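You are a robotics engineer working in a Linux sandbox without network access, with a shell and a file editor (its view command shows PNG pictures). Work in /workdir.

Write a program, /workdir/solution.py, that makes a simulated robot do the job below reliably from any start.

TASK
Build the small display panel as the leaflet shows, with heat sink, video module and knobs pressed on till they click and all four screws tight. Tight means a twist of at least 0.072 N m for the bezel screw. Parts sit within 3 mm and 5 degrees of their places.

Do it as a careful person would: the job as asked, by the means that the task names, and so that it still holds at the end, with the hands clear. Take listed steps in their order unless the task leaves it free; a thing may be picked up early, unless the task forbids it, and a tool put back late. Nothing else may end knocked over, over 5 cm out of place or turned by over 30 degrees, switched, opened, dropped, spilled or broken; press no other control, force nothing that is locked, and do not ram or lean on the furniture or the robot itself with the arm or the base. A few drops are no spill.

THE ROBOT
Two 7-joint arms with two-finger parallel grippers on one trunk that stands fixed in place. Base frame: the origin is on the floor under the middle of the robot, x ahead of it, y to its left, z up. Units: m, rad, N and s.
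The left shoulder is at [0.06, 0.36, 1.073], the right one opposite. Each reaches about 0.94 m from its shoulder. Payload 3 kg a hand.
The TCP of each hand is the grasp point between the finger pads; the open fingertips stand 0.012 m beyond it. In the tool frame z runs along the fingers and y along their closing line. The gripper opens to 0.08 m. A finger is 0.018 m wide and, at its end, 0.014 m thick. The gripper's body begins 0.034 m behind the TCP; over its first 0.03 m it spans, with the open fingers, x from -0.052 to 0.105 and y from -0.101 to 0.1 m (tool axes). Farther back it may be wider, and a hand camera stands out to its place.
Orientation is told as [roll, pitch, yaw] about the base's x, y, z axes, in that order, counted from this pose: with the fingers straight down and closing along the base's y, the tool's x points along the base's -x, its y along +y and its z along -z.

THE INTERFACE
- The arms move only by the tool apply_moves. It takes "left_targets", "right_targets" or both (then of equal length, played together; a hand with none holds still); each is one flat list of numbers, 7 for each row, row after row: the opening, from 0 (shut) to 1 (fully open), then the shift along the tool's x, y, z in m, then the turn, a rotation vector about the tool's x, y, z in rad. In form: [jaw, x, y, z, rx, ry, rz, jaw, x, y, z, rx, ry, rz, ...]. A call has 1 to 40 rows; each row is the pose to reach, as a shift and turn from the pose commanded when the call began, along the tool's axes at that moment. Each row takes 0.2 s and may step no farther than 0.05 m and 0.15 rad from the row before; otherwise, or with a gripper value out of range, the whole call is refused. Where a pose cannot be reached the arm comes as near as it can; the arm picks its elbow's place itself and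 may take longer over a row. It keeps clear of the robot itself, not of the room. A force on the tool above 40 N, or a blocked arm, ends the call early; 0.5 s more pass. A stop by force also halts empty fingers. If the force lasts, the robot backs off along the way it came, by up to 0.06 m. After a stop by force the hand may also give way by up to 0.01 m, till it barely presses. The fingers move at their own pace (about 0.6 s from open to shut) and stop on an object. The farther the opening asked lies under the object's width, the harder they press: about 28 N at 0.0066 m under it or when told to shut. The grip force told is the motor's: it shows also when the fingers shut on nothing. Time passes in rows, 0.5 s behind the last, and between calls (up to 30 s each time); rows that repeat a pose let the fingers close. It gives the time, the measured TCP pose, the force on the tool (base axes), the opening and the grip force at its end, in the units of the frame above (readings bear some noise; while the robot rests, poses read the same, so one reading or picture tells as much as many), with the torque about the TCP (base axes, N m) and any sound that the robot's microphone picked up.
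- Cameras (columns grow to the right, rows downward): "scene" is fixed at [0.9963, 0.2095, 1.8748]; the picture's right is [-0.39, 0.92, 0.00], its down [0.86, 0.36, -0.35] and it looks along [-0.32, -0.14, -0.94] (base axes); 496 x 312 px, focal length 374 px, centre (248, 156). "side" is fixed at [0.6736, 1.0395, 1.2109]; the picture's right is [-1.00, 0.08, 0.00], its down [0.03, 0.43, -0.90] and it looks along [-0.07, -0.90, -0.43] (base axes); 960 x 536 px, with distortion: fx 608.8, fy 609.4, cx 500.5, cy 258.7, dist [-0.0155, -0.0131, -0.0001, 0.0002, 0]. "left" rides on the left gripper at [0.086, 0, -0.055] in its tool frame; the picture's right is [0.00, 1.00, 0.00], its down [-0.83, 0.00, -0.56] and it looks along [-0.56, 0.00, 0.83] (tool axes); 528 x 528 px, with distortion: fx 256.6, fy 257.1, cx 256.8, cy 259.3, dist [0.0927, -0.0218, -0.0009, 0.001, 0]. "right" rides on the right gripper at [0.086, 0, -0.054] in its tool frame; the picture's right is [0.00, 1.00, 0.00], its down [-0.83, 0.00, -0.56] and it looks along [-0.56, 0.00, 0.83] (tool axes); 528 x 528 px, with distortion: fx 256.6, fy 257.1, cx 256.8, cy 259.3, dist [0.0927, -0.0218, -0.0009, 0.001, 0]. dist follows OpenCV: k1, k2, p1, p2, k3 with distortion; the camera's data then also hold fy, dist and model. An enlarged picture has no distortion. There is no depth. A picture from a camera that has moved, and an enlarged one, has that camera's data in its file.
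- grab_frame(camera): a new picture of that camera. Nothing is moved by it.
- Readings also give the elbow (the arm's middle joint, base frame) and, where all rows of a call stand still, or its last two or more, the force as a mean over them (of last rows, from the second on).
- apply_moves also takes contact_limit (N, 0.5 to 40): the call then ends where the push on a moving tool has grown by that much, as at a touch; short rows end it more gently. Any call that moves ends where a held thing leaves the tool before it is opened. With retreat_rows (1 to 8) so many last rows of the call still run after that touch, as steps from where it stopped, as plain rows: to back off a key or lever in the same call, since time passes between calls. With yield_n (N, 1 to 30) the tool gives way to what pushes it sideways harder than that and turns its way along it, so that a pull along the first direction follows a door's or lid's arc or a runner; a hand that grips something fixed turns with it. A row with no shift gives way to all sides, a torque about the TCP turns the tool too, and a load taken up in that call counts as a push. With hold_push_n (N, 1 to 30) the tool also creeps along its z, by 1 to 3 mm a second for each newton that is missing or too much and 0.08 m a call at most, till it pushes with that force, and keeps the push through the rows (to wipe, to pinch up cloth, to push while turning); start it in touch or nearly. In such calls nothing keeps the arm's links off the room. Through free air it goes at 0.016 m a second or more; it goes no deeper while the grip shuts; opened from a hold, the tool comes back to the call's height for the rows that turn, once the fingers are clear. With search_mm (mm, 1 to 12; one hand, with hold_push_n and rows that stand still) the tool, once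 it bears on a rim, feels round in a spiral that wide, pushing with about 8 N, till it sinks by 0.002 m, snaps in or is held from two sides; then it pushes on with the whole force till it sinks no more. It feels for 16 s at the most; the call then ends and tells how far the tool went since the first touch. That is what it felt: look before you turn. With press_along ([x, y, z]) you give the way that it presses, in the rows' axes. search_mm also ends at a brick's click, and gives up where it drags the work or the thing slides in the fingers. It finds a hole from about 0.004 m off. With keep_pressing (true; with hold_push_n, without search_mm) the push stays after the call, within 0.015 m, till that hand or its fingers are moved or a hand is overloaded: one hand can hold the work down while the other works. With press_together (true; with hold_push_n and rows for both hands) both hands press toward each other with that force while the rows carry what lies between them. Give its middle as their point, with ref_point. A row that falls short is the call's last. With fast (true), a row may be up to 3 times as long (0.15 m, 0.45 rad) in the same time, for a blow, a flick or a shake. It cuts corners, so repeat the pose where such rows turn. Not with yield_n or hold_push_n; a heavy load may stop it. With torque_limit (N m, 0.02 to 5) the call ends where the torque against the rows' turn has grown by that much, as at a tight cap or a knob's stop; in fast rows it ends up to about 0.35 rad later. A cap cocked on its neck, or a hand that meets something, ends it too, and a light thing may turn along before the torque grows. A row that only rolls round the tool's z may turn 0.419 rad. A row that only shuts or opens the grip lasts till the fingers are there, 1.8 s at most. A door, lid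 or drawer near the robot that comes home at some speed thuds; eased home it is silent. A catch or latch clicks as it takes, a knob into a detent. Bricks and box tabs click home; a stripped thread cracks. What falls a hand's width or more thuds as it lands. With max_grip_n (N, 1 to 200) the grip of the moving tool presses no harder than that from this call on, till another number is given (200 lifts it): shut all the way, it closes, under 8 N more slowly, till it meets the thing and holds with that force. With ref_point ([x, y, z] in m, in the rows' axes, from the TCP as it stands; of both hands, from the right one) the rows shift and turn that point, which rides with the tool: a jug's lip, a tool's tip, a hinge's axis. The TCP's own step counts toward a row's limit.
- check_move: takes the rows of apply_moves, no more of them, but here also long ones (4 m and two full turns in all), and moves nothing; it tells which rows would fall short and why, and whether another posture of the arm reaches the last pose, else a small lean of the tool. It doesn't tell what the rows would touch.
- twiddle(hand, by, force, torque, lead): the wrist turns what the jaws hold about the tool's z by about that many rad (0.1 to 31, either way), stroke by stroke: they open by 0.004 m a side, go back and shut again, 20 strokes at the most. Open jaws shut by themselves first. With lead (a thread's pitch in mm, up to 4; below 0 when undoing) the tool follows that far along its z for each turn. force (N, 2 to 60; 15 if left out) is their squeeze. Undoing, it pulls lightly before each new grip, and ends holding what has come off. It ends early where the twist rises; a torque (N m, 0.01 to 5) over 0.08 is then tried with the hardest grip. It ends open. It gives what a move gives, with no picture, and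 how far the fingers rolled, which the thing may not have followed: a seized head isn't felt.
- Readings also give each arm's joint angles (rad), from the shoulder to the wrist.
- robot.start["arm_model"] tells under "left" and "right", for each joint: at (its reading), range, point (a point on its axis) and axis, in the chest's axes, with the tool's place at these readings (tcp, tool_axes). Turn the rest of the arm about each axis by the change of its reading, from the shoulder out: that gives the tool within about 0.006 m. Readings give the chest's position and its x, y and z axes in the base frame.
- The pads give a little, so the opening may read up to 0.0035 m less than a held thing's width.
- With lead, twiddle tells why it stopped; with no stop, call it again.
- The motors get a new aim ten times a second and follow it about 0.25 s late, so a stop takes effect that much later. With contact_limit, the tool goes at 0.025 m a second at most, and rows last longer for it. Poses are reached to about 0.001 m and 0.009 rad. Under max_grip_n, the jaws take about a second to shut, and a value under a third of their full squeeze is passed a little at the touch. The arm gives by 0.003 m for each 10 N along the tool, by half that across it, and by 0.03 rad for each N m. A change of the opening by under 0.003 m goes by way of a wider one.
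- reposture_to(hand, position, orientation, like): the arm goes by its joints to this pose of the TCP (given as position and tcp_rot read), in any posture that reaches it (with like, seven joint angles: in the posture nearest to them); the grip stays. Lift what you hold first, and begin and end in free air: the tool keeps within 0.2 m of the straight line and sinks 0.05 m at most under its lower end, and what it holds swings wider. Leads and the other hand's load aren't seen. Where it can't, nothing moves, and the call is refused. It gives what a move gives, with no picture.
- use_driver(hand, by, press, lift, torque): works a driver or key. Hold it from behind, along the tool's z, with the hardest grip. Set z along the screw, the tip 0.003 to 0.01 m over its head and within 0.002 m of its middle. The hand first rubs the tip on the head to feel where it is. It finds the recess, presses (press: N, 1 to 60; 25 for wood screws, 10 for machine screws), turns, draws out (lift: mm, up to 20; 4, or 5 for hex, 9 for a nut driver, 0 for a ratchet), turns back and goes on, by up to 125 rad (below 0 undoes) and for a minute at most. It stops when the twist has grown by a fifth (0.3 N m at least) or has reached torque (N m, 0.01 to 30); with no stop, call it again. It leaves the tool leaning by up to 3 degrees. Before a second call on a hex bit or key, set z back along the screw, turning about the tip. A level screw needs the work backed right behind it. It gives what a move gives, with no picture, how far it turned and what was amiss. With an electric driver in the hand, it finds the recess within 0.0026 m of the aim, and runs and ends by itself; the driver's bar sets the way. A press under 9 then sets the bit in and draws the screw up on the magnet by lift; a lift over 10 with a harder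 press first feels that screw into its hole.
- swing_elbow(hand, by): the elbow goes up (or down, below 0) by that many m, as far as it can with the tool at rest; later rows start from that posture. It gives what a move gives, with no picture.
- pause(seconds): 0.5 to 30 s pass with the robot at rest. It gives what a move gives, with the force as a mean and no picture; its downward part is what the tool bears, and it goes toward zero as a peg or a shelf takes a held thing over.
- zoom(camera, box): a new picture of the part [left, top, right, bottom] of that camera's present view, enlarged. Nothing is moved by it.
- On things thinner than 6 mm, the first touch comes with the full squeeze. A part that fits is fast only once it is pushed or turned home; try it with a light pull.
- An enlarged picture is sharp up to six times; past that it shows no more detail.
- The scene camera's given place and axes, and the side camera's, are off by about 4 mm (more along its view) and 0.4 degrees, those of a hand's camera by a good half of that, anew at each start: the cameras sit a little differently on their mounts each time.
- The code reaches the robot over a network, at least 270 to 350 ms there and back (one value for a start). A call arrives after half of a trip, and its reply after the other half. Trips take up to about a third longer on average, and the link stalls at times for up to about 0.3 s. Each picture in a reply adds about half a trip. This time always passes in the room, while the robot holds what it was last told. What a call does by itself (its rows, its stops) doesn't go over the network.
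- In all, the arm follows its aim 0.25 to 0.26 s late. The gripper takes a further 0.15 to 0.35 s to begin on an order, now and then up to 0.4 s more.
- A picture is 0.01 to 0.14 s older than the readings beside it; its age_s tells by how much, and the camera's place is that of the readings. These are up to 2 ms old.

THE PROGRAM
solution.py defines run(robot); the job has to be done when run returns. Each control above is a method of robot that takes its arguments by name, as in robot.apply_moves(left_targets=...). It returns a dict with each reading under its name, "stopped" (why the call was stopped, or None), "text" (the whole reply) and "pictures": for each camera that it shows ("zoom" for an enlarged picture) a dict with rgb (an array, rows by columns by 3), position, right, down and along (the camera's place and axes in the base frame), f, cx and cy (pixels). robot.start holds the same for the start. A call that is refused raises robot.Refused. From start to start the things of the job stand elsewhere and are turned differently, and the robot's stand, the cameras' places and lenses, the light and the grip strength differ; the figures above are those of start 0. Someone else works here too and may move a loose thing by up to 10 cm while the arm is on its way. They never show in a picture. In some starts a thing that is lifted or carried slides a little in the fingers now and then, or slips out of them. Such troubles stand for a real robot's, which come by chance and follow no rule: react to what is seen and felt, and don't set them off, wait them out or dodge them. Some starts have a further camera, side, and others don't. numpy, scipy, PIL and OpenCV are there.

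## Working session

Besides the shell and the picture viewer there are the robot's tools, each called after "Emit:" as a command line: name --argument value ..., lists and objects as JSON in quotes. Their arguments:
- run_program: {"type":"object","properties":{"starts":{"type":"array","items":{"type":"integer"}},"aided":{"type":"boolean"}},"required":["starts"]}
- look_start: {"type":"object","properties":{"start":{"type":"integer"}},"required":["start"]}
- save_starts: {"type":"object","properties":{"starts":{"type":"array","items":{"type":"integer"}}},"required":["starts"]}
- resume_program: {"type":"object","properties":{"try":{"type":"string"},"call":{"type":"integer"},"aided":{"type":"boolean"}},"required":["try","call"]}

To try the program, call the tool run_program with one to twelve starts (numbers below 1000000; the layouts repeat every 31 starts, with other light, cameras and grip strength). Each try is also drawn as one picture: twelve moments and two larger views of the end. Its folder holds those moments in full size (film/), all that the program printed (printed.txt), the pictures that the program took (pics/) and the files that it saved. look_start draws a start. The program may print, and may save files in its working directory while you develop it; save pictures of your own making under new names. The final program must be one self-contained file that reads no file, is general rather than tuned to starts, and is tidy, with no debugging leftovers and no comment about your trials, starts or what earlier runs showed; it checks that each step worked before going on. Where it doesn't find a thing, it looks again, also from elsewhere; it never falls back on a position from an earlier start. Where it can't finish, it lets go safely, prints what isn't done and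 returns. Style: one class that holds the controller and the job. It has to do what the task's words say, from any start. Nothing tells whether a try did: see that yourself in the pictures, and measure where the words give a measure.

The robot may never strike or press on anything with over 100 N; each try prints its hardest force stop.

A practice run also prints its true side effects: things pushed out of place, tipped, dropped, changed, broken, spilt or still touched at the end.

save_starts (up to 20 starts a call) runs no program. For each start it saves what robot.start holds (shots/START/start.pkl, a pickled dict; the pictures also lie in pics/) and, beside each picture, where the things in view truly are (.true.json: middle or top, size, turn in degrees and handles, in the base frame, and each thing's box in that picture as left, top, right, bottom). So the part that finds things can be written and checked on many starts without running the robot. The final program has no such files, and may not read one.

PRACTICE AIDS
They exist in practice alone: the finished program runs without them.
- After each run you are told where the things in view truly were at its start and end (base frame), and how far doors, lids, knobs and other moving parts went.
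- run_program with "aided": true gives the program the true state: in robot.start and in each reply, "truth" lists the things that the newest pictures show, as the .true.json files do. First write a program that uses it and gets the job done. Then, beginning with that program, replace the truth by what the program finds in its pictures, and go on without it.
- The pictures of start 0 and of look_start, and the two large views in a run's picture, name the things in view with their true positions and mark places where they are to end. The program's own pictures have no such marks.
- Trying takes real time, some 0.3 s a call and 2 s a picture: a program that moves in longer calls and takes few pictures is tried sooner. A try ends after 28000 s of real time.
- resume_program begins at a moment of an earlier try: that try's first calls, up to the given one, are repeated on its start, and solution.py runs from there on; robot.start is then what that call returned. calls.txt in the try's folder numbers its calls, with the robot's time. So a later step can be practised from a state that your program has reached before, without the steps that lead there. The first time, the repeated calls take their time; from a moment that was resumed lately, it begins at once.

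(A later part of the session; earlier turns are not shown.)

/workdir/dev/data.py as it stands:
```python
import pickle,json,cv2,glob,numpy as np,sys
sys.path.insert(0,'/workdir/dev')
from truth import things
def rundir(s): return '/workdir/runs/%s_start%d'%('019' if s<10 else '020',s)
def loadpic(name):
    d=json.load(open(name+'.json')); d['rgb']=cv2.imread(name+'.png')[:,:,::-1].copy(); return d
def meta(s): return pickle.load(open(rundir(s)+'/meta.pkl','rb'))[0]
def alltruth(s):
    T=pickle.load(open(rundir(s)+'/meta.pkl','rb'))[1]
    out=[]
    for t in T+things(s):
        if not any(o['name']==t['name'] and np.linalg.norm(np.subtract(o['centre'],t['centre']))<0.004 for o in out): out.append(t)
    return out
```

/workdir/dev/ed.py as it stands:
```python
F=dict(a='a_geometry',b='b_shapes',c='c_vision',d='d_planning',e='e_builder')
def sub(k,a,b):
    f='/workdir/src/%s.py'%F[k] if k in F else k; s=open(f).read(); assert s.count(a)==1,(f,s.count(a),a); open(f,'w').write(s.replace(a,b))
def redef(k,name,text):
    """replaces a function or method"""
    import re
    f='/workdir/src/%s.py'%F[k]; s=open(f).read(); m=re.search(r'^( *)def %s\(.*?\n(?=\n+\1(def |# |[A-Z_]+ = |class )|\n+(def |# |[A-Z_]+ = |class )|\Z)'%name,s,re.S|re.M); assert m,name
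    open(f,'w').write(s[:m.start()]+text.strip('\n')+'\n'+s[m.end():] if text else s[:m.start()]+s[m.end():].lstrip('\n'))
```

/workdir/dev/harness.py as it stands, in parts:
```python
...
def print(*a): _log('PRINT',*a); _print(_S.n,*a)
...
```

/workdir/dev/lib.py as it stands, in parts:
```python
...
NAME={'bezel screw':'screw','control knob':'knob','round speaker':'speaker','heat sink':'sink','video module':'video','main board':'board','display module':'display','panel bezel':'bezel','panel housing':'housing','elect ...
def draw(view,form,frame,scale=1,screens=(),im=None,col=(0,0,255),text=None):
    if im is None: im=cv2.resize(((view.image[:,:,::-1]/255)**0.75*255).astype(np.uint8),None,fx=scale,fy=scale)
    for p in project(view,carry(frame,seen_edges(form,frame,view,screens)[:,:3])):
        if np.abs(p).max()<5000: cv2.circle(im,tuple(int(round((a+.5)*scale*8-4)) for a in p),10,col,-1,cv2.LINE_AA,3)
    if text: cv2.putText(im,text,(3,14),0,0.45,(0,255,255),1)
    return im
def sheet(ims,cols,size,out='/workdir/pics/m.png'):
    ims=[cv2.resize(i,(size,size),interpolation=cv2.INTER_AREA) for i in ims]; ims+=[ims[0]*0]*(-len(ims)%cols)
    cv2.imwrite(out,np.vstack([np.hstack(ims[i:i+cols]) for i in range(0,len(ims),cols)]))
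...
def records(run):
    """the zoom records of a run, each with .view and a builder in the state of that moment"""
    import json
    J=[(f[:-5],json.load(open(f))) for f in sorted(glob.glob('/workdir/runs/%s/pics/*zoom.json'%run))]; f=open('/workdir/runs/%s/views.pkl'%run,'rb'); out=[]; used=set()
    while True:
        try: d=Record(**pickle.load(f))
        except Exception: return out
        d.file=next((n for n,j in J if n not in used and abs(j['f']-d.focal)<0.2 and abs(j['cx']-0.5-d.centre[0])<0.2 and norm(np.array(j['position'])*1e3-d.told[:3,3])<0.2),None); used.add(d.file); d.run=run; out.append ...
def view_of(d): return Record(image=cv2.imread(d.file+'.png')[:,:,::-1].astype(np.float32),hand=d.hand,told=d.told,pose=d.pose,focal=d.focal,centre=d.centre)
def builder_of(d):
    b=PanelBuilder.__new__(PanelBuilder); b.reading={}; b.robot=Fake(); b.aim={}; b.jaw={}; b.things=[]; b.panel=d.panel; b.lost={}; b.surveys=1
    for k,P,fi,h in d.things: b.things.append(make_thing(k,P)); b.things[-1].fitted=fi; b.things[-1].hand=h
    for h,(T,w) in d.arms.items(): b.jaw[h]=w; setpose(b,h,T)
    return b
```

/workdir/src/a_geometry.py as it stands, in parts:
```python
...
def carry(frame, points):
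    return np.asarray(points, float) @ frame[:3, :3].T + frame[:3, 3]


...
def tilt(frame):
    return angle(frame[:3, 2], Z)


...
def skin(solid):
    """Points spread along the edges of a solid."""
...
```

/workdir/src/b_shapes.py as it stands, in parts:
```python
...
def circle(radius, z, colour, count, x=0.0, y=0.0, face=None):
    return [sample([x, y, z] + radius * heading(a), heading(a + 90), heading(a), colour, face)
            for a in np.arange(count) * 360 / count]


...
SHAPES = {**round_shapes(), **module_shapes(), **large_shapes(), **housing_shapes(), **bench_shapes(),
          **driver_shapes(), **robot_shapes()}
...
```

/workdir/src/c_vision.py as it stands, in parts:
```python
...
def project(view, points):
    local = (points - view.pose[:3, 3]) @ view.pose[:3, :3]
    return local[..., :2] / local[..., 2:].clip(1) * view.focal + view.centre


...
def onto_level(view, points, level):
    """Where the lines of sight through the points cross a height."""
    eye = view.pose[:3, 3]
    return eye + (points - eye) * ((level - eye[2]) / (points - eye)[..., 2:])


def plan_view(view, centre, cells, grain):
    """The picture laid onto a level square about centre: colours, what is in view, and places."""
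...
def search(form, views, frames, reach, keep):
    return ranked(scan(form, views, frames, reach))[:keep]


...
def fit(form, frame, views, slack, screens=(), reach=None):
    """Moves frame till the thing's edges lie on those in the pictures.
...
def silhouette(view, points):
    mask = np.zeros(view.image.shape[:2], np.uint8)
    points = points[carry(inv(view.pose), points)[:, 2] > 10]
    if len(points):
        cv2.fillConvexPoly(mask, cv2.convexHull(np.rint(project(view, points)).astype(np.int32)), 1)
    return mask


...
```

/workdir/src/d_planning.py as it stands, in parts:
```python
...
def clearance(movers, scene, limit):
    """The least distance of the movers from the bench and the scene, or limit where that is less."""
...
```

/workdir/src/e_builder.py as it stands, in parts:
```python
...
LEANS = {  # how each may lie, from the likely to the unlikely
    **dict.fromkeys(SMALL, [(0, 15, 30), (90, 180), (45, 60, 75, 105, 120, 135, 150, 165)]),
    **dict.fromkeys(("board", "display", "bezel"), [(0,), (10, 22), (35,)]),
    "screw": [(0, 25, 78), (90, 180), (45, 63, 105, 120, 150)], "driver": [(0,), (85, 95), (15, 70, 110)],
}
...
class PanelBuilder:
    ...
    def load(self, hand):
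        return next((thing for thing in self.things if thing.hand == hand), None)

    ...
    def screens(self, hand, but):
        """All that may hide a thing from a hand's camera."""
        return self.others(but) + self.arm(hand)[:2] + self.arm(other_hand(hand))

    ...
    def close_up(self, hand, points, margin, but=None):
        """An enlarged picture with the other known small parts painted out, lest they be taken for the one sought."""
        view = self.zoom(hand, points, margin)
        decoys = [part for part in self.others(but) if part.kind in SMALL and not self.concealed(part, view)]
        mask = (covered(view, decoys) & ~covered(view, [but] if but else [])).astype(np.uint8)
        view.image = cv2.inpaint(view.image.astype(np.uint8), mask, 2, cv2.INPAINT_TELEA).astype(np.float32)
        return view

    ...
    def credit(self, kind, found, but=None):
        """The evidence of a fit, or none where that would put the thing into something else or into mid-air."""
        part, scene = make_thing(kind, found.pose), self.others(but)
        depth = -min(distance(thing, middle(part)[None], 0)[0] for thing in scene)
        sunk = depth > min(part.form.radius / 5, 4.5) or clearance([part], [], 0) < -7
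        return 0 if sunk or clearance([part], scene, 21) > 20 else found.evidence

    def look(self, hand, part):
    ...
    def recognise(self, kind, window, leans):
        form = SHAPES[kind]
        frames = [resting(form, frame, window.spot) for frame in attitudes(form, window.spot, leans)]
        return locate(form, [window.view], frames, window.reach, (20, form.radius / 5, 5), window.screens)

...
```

View /workdir/pics/m.png

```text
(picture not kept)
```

```bash
cd /workdir/runs; for s in 33 78 79 42 63; do echo == $s; grep -E 'identify screw' 039_start$s/log.txt | head -5; done; ../dev/lg 039_start42 325 345;  ../dev/lg 039_start63 310 335
```

```text
== 33
  70  125 identify screw q0.85 e4.6 (481.2 -385.4 739.8 y-6.6 t1.9) 
  80  139 identify screw q0.83 e4.7 (536.0 -148.4 739.9 y14.9 t1.1) 
  83  143 identify screw q0.63 e2.5 (587.7 -102.1 753.8 y13.6 t3.0) 
  86  146 identify screw q0.79 e3.5 (592.4 -93.0 739.8 y9.5 t0.6) 
== 78
  65  120 identify screw q0.89 e5.1 (757.7 -537.7 739.9 y7.8 t1.6) 
  75  134 identify screw q0.91 e5.6 (551.1 -146.4 740.0 y13.9 t0.9) 
  81  141 identify screw q0.67 e3.0 (641.6 -72.8 753.7 y-6.9 t3.2) 
  84  145 identify screw q0.77 e3.2 (646.6 -63.9 739.9 y7.8 t1.6) 
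 621 1263 identify screw q0.72 e2.1 (598.2 -48.8 744.5 y30.2 t94.1) 
== 79
  62   94 identify screw q0.83 e4.2 (561.0 -442.2 739.9 y-14.2 t1.8) 
  66  110 identify screw q0.92 e5.1 (590.8 -396.7 740.0 y9.2 t1.6) 
  76  125 identify screw q0.80 e4.3 (501.1 -257.7 740.0 y-6.1 t1.2) 
  84  137 identify screw q0.70 e3.3 (593.2 -14.5 753.6 y6.4 t2.1) 
 730 1243 identify screw q0.78 e2.7 (570.9 25.7 742.3 y-36.4 t77.6) 
== 42
  66  120 identify screw q0.85 e4.9 (855.7 -359.8 740.0 y5.9 t0.9) 
  74  134 identify screw q0.85 e4.9 (851.4 -86.8 740.0 y9.3 t0.7) 
  79  139 identify screw q0.86 e4.9 (536.5 -29.9 739.9 y12.3 t1.4) 
  84  150 identify screw q0.62 e1.6 (651.0 154.6 754.4 y5.1 t76.8) 
 562 1106 identify screw q0.80 e2.9 (903.5 -130.4 744.5 y149.9 t91.3) 
== 63
  64  104 identify screw q0.90 e4.9 (676.6 -378.8 739.9 y9.4 t1.9) 
  69  122 identify screw q0.93 e5.7 (540.6 -187.0 740.0 y-4.9 t1.2) 
  76  135 identify screw q0.90 e5.5 (548.8 -7.9 739.8 y10.4 t1.0) 
  80  139 identify screw q0.67 e3.0 (643.9 35.3 753.3 y-3.6 t2.1) 
 327  652 look screw left ok q0.75 e5.6 rel (176.5 107.0 -14.6 y114.3 t2.1) T-err [ 0.4 -0.9 -0.7] tilt 0 foot 740 
 327  652 plan screw right w9 cost 20.1 grip 25 pick [-10.4 -24.9  94.9] 
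 327  652 plan screw right w9 cost 12.1 grip 21 pick [-11.4 -19.6  76.9] 
 334  698 !! install the screw has moved
 341  710 look screw right NO q0.00 e-4.4 rel (176.5 107.0 -14.6 y114.3 t2.1) T-err [-58.6  47.1   4.3] tilt 78 foot 736 
 341  710 !! install the screw is not where it was
 313  620 look bezel left ok q0.93 e11.2 rel (0.1 -0.0 40.2 y0.3 t0.5) T-err [-0.2  0.3  0.2] tilt 0 foot 794 
 313  620 install ('bezel', '=========', 'saved 313') 
 319  629 look screw left ok q0.73 e3.1 rel (39.6 -94.9 9.3 y97.3 t154.2) T-err [-0.9  2.4  8.2] tilt 0 foot 740 cpu 5
 319  629 plan None 
 319  629 plan None 
 319  629 plan None 
 319  629 plan None 
 323  664    .mv left 3 z 771.9 F [0.2 0.3 0.2] w 34.6   
 323  668 !! drag the screw is not to be got at
 323  668 !! set_aside the screw is not to be got at
 323  668 !! install the screw is not to be got at
 333  680 look screw left ok q0.63 e3.3 rel (45.2 -94.4 -14.9 y96.9 t1.5) T-err [-0.8  0.3 -1. ] tilt 0 foot 740 
```

```bash
cd /workdir/runs; python3 - <<'EOF'
import glob,re,collections
C=collections.Counter(); n=0
for f in sorted(glob.glob('0[23]*/log.txt')):
    L=open(f).read().split('\n'); inj={l.split()[0] for l in L if 'INJECTED' in l}
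    ev=[]
    for l in L:
        m=re.search(r'PRINT Setback: the (\w+) (slipped|has moved)',l)
        if m and l.split()[0] not in inj: ev.append(m.group(1)+' '+m.group(2)+'@'+l.split()[0]); C[m.groups()]+=1
        m=re.search(r'has_slid (\w+) True',l)
        if m: C[m.group(1),'slid']+=1
    picks=sum('close_on w' in l for l in L)
    if picks>5: n+=1; print(f[:-8],picks,ev)
print(n,C)
EOF
```

```text
031_start2 13 []
031_start8 13 ['video has moved@164', 'screw has moved@337']
033_start10 13 []
033_start11 16 ['knob has moved@604']
033_start16 12 ['knob has moved@96', 'knob has moved@105', 'knob has moved@114', 'knob has moved@123', 'knob has moved@132']
033_start4 14 ['sink has moved@131', 'sink slipped@149']
033_start6 16 []
033_start7 14 ['display slipped@287']
033_start9 13 []
035_start0 20 ['speaker has moved@269', 'knob slipped@903']
035_start1 23 ['video has moved@175']
035_start13 21 []
035_start14 31 ['speaker slipped@571', 'display slipped@673', 'display slipped@690']
035_start15 21 ['screw slipped@422']
035_start17 24 ['screw has moved@805']
035_start18 18 []
036_start31 17 []
036_start32 14 ['video has moved@157']
036_start34 17 ['sink slipped@126']
036_start36 15 []
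036_start38 19 ['screw has moved@292']
036_start44 13 []
036_start45 15 ['sink has moved@124', 'knob slipped@589']
036_start46 14 []
036_start47 12 ['knob has moved@116']
036_start48 13 ['speaker slipped@221', 'screw slipped@470']
036_start49 16 ['display slipped@238']
036_start50 13 []
039_start33 16 ['knob slipped@566', 'knob slipped@695']
039_start35 17 []
039_start37 20 ['sink slipped@153']
039_start39 17 ['display slipped@283']
039_start40 16 []
039_start41 23 ['speaker slipped@318']
039_start42 15 ['screw has moved@334']
039_start43 19 []
039_start62 17 []
039_start63 16 ['sink has moved@118']
039_start78 26 []
039_start79 15 []
40 Counter({('screw', 'slid'): 96, ('driver', 'slid'): 63, ('knob', 'slid'): 40, ('speaker', 'slid'): 24, ('sink', 'slid'): 16, ('video', 'slid'): 15, ('knob', 'has moved'): 7, ('bezel', 'slid'): 7, ('board', 'slid'): 5, ('screw', 'has moved'): 5, ('display', 'slipped'): 5, ('knob', 'slipped'): 5, ('video', 'has moved'): 4, ('speaker', 'slipped'): 4, ('display', 'slid'): 4, ('sink', 'has moved'): 3, ('sink', 'slipped'): 3, ('screw', 'slipped'): 2, ('video', 'slipped'): 1, ('speaker', 'has moved'): 1})
```

```bash
cd /workdir/dev; python3 - <<'EOF'
from ed import *
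sub('e','''        return 0 if sunk or clearance([part], scene, 21) > 20 else found.evidence
''','''        afloat = clearance([part], scene, 21) > min(0.45 * part.form.radius, 20)
        return 0 if sunk or afloat else found.evidence
''')
EOF
cat > collect.py <<'EOF'
"""collects hunt windows and identify views for screws"""
from lib import *
out=[]
for run in sorted(glob.glob('/workdir/runs/039*')):
    run=run.split('/')[-1]
    for d in records(run):
        if 'windows' in d.by and 'screw' in d.lost and d.file:
            known=[carry(P,SHAPES['screw'].middle) for k,P,_,_ in d.things if k=='screw']; spot=d.points[0]-8*Z
            T=[(np.array(t['centre'])*1e3,t['tilt']) for t in d.truth or [] if NAME.get(t['name'])=='screw']
            T=[(p,t) for p,t in T if all(norm(p-k)>6 for k in known)]
            d.spot=spot; d.hit=[(p,t) for p,t in T if np.abs(p-spot)[:2].max()<24.7 and -2<p[2]-spot[2]<11]; d.T=T
            out.append(d)
pickle.dump(out,open('windows.pkl','wb'))
print(len(out),sum(bool(d.hit) for d in out))
EOF
python3 collect.py; cat > rehunt.py <<'EOF'
from lib import *
from multiprocessing import Pool
R=[d for d in pickle.load(open('windows.pkl','rb')) if d.hit]; kind='screw'
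def job(d):
    b=builder_of(d); v=view_of(d); b.zoom=lambda *a: v; v=b.close_up(d.hand,None,0)
    w=Record(view=v,spot=d.spot,reach=24.7,screens=b.screens(d.hand,None))
    f=b.recognise(kind,w,LEANS[kind][0]+LEANS[kind][1]); c=carry(f.pose,SHAPES[kind].middle); p,t=d.hit[0]
    im=draw(v,SHAPES[kind],f.pose); cv2.putText(im,'%s %d e%.1f'%(d.run[-2:],d.n,f.evidence),(3,30),0,1.1,(0,255,255),2)
    cv2.circle(im,tuple(project(v,p).astype(int).tolist()),70,(0,255,0),1)
    return '%s %d q%.2f e%.1f/%.1f err %.1f t%.0f/%d'%(d.run[-2:],d.n,f.quality,b.credit(kind,f),f.evidence,norm(c-p),tilt(f.pose),t),im,norm(c-p)>5 or b.credit(kind,f)<1.8
with Pool(2) as P: out=P.map(job,R)
for o in out: print(o[0],'BAD'*int(o[2]))
sheet([o[1] for o in out if o[2]][:20] or [out[0][1]],5,300)
EOF
time python3 rehunt.py
```

```text
1155 51
33 301 q0.91 e5.4/5.4 err 1.2 t2/0 
33 324 q0.63 e1.6/1.6 err 9.4 t23/0 BAD
33 325 q0.85 e4.5/4.5 err 1.2 t0/0 
33 395 q0.64 e1.4/1.4 err 3.5 t92/0 BAD
35 386 q0.75 e2.4/2.4 err 3.4 t95/0 
35 405 q0.48 e0.9/0.9 err 2.9 t0/0 BAD
35 409 q0.81 e3.0/3.0 err 2.3 t91/0 
37 376 q0.75 e3.1/3.1 err 1.5 t79/78 
37 403 q0.65 e2.0/2.0 err 2.3 t80/78 
37 575 q0.86 e3.4/3.4 err 1.7 t179/180 
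39 356 q0.47 e-0.2/-0.2 err 1.5 t24/0 BAD
39 357 q0.54 e0.6/0.6 err 1.4 t23/0 BAD
39 615 q0.91 e4.0/4.0 err 1.0 t78/78 
40 330 q0.80 e3.7/3.7 err 1.2 t77/77 
40 353 q0.73 e2.8/2.8 err 2.3 t76/78 
40 419 q0.74 e2.9/2.9 err 1.9 t75/78 
40 448 q0.88 e3.5/3.5 err 1.0 t78/78 
40 479 q0.66 e2.1/2.1 err 6.1 t89/180 BAD
40 560 q0.84 e3.3/3.3 err 1.2 t88/78 
40 591 q0.80 e2.9/2.9 err 2.1 t78/78 
41 500 q0.64 e1.9/1.9 err 12.8 t92/0 BAD
41 565 q0.83 e3.2/3.2 err 1.2 t91/78 
41 665 q0.67 e2.2/2.2 err 1.4 t76/78 
42 368 q0.81 e2.9/2.9 err 2.4 t90/78 
42 415 q0.79 e2.7/2.7 err 1.8 t92/78 
42 611 q0.51 e1.2/1.2 err 2.8 t3/0 BAD
42 620 q0.77 e2.6/2.6 err 4.0 t95/0 
42 639 q0.90 e5.1/5.1 err 1.3 t2/0 
42 724 q0.83 e3.1/3.1 err 1.6 t86/78 
42 1160 q0.75 e1.6/1.6 err 18.1 t78/78 BAD
42 1271 q0.74 e2.3/2.3 err 2.7 t75/78 
42 1473 q0.75 e1.6/1.6 err 8.1 t180/78 BAD
42 1584 q0.83 e3.1/3.1 err 2.0 t87/78 
42 1593 q0.85 e3.2/3.2 err 1.8 t86/78 
42 1602 q0.85 e3.2/3.2 err 2.3 t86/78 
42 1611 q0.86 e3.4/3.4 err 1.4 t86/78 
42 1797 q0.80 e1.9/1.9 err 6.4 t180/78 BAD
42 1806 q0.85 e3.3/3.3 err 1.6 t86/78 
43 442 q0.85 e3.2/3.2 err 0.9 t179/180 
43 464 q0.90 e3.7/3.7 err 4.2 t90/78 
43 489 q0.85 e3.3/3.3 err 1.0 t79/78 
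43 735 q0.88 e3.7/3.7 err 1.2 t79/78 
63 329 q0.58 e1.8/1.8 err 1.7 t2/0 
63 485 q0.53 e1.4/1.4 err 2.1 t2/0 BAD
63 510 q0.69 e2.4/2.4 err 0.9 t77/78 
63 517 q0.79 e2.3/2.3 err 20.6 t177/78 BAD
78 413 q0.65 e1.5/1.5 err 1.2 t90/78 BAD
78 415 q0.72 e2.2/2.2 err 4.1 t93/78 
78 663 q0.82 e3.0/3.0 err 1.0 t95/78 
79 296 q0.66 e1.8/1.8 err 1.5 t18/0 BAD
79 467 q0.62 e1.2/1.2 err 3.8 t93/78 BAD
real	0m11.402s
user	0m18.507s
sys	0m0.955s
```

View /workdir/pics/m.png

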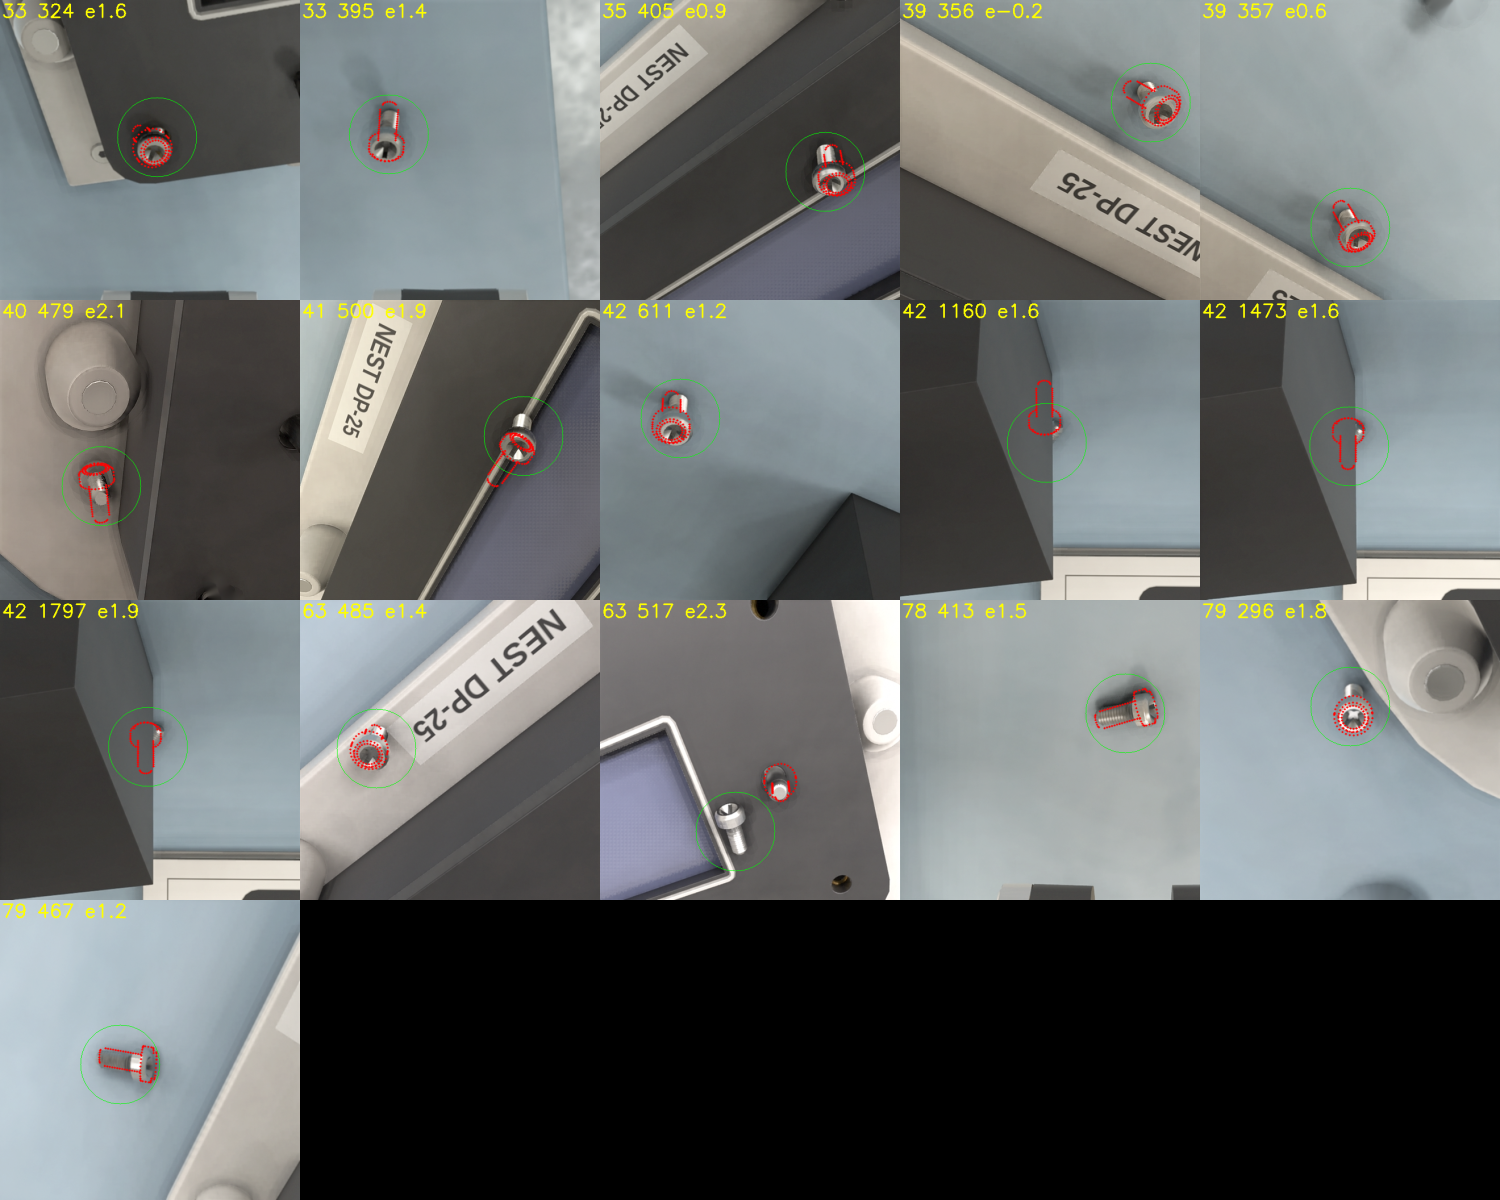

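```bash
cd /workdir/dev; cat > rehunt2.py <<'EOF'
from lib import *
from multiprocessing import Pool
R=pickle.load(open('windows.pkl','rb')); kind='screw'
def job(d):
    b=builder_of(d); v=view_of(d); b.zoom=lambda *a: v; v=b.close_up(d.hand,None,0)
    w=Record(view=v,spot=d.spot,reach=24.7,screens=b.screens(d.hand,None))
    d.fit=b.recognise(kind,w,LEANS[kind][0]+LEANS[kind][1]); d.credit=b.credit(kind,d.fit); c=carry(d.fit.pose,SHAPES[kind].middle)
    d.real=any(norm(onto_level(v,p,c[2])-c)<6 for p,t in d.T)
    return d
with Pool(2) as P: out=P.map(job,R)
pickle.dump(out,open('windows2.pkl','wb'))
EOF
time python3 rehunt2.py
```

```text
real	3m21.803s
user	6m14.037s
sys	0m19.760s
```

```bash
cd /workdir/dev; cat > feat.py <<'EOF'
from lib import *
R=pickle.load(open('windows2.pkl','rb')); F=SHAPES['screw']
try: P=pickle.load(open('patches.pkl','rb'))
except Exception:
    P=[]
    for d in R:
        b=builder_of(d); v=view_of(d); b.zoom=lambda *a: v; v=b.close_up(d.hand,None,0); c=carry(d.fit.pose,F.middle)
        col,valid,pl=plan_view(v,c,60,0.3)
        m=np.max([silhouette(v,carry(d.fit.pose,skin(s))) for s in F.solids],0); px=project(v,pl).astype(np.float32)
        P.append((col,valid,cv2.remap(m,px,None,cv2.INTER_NEAREST)))
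    pickle.dump(P,open('patches.pkl','wb'))
def feats(col,valid,m):
    g=cv2.GaussianBlur(np.log(col+12).mean(2),(0,0),0.6); a,b=np.gradient(g); s=(a+1j*b)**2
    out=[]
    for k in (0.03,0.06):
        det=np.abs(s)/(np.abs(s)+k*k); u=s/(np.abs(s)+1e-12)
        inside=cv2.dilate(m,np.ones((3,3)))>0; ring=(cv2.dilate(m,np.ones((31,31)))>0)&~(cv2.dilate(m,np.ones((11,11)))>0)
        iso=det[inside].mean()-abs((det*u)[inside].mean())
        out+=[iso,det[ring].mean()]
    return out
X_=np.array([[d.fit.evidence,d.fit.quality]+feats(*p) for d,p in zip(R,P)]); y=np.array([d.real for d in R]); ok=np.array([d.credit!=0 for d in R])&np.isfinite(X_).all(1)
print(y[ok].sum(),(~y[ok]).sum())
for name,s in dict(e=X_[:,0],iso3=X_[:,2],iso6=X_[:,4],d3=X_[:,2]-X_[:,3],d6=X_[:,4]-X_[:,5],c3=X_[:,0]+8*(X_[:,2]-X_[:,3]),c3b=X_[:,0]+12*(X_[:,2]-0.5*X_[:,3]),c6=X_[:,0]+10*(X_[:,4]-X_[:,5])).items():
    print(name,np.percentile(s[y&ok],[0,5,10,25,50]),np.percentile(s[~y&ok],[50,90,95,98,99,100]))
s=X_[:,0]+8*(X_[:,2]-X_[:,3])
def im(i):
    a=cv2.resize(((P[i][0][:,:,::-1]/255)**0.75*255).astype(np.uint8),(150,150)); cv2.putText(a,'%s %d %.1f'%(R[i].run[-2:],R[i].n,s[i]),(2,12),0,0.45,(0,255,255)); return a
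I=np.argsort(-s)
sheet([im(i) for i in I if ok[i] and not y[i]][:30]+[im(i) for i in I[::-1] if ok[i] and y[i]][:20],10,150)
EOF
python3 feat.py
```

```text
60 869
e [-0.51  0.61  0.93  1.58  2.38] [-0.22  1.3   1.62  1.86  2.02  2.61]
iso3 [0.08 0.34 0.36 0.48 0.58] [0.07 0.49 0.58 0.62 0.64 0.68]
iso6 [0.05 0.22 0.25 0.34 0.43] [0.04 0.36 0.47 0.53 0.57 0.61]
d3 [-0.02  0.05  0.12  0.2   0.35] [-0.03  0.31  0.43  0.51  0.53  0.57]
d6 [0.01 0.07 0.11 0.21 0.31] [-0.02  0.27  0.38  0.42  0.44  0.49]
c3 [1.17 1.8  3.18 4.12 4.85] [-0.77  2.94  3.92  4.52  5.06  6.79]
c3b [2.26 4.48 5.16 6.37 7.52] [0.03 5.35 6.52 7.15 7.38 9.53]
c6 [1.5  1.98 3.35 4.42 5.21] [-0.49  3.19  4.19  4.89  5.1   7.05]/workdir/dev/feat.py:18: RuntimeWarning: Mean of empty slice.
  iso=det[inside].mean()-abs((det*u)[inside].mean())
numpy/_core/_methods.py:144: RuntimeWarning: invalid value encountered in divide
  ret = ret.dtype.type(ret / rcount)
/workdir/dev/feat.py:19: RuntimeWarning: Mean of empty slice.
  out+=[iso,det[ring].mean()]
```

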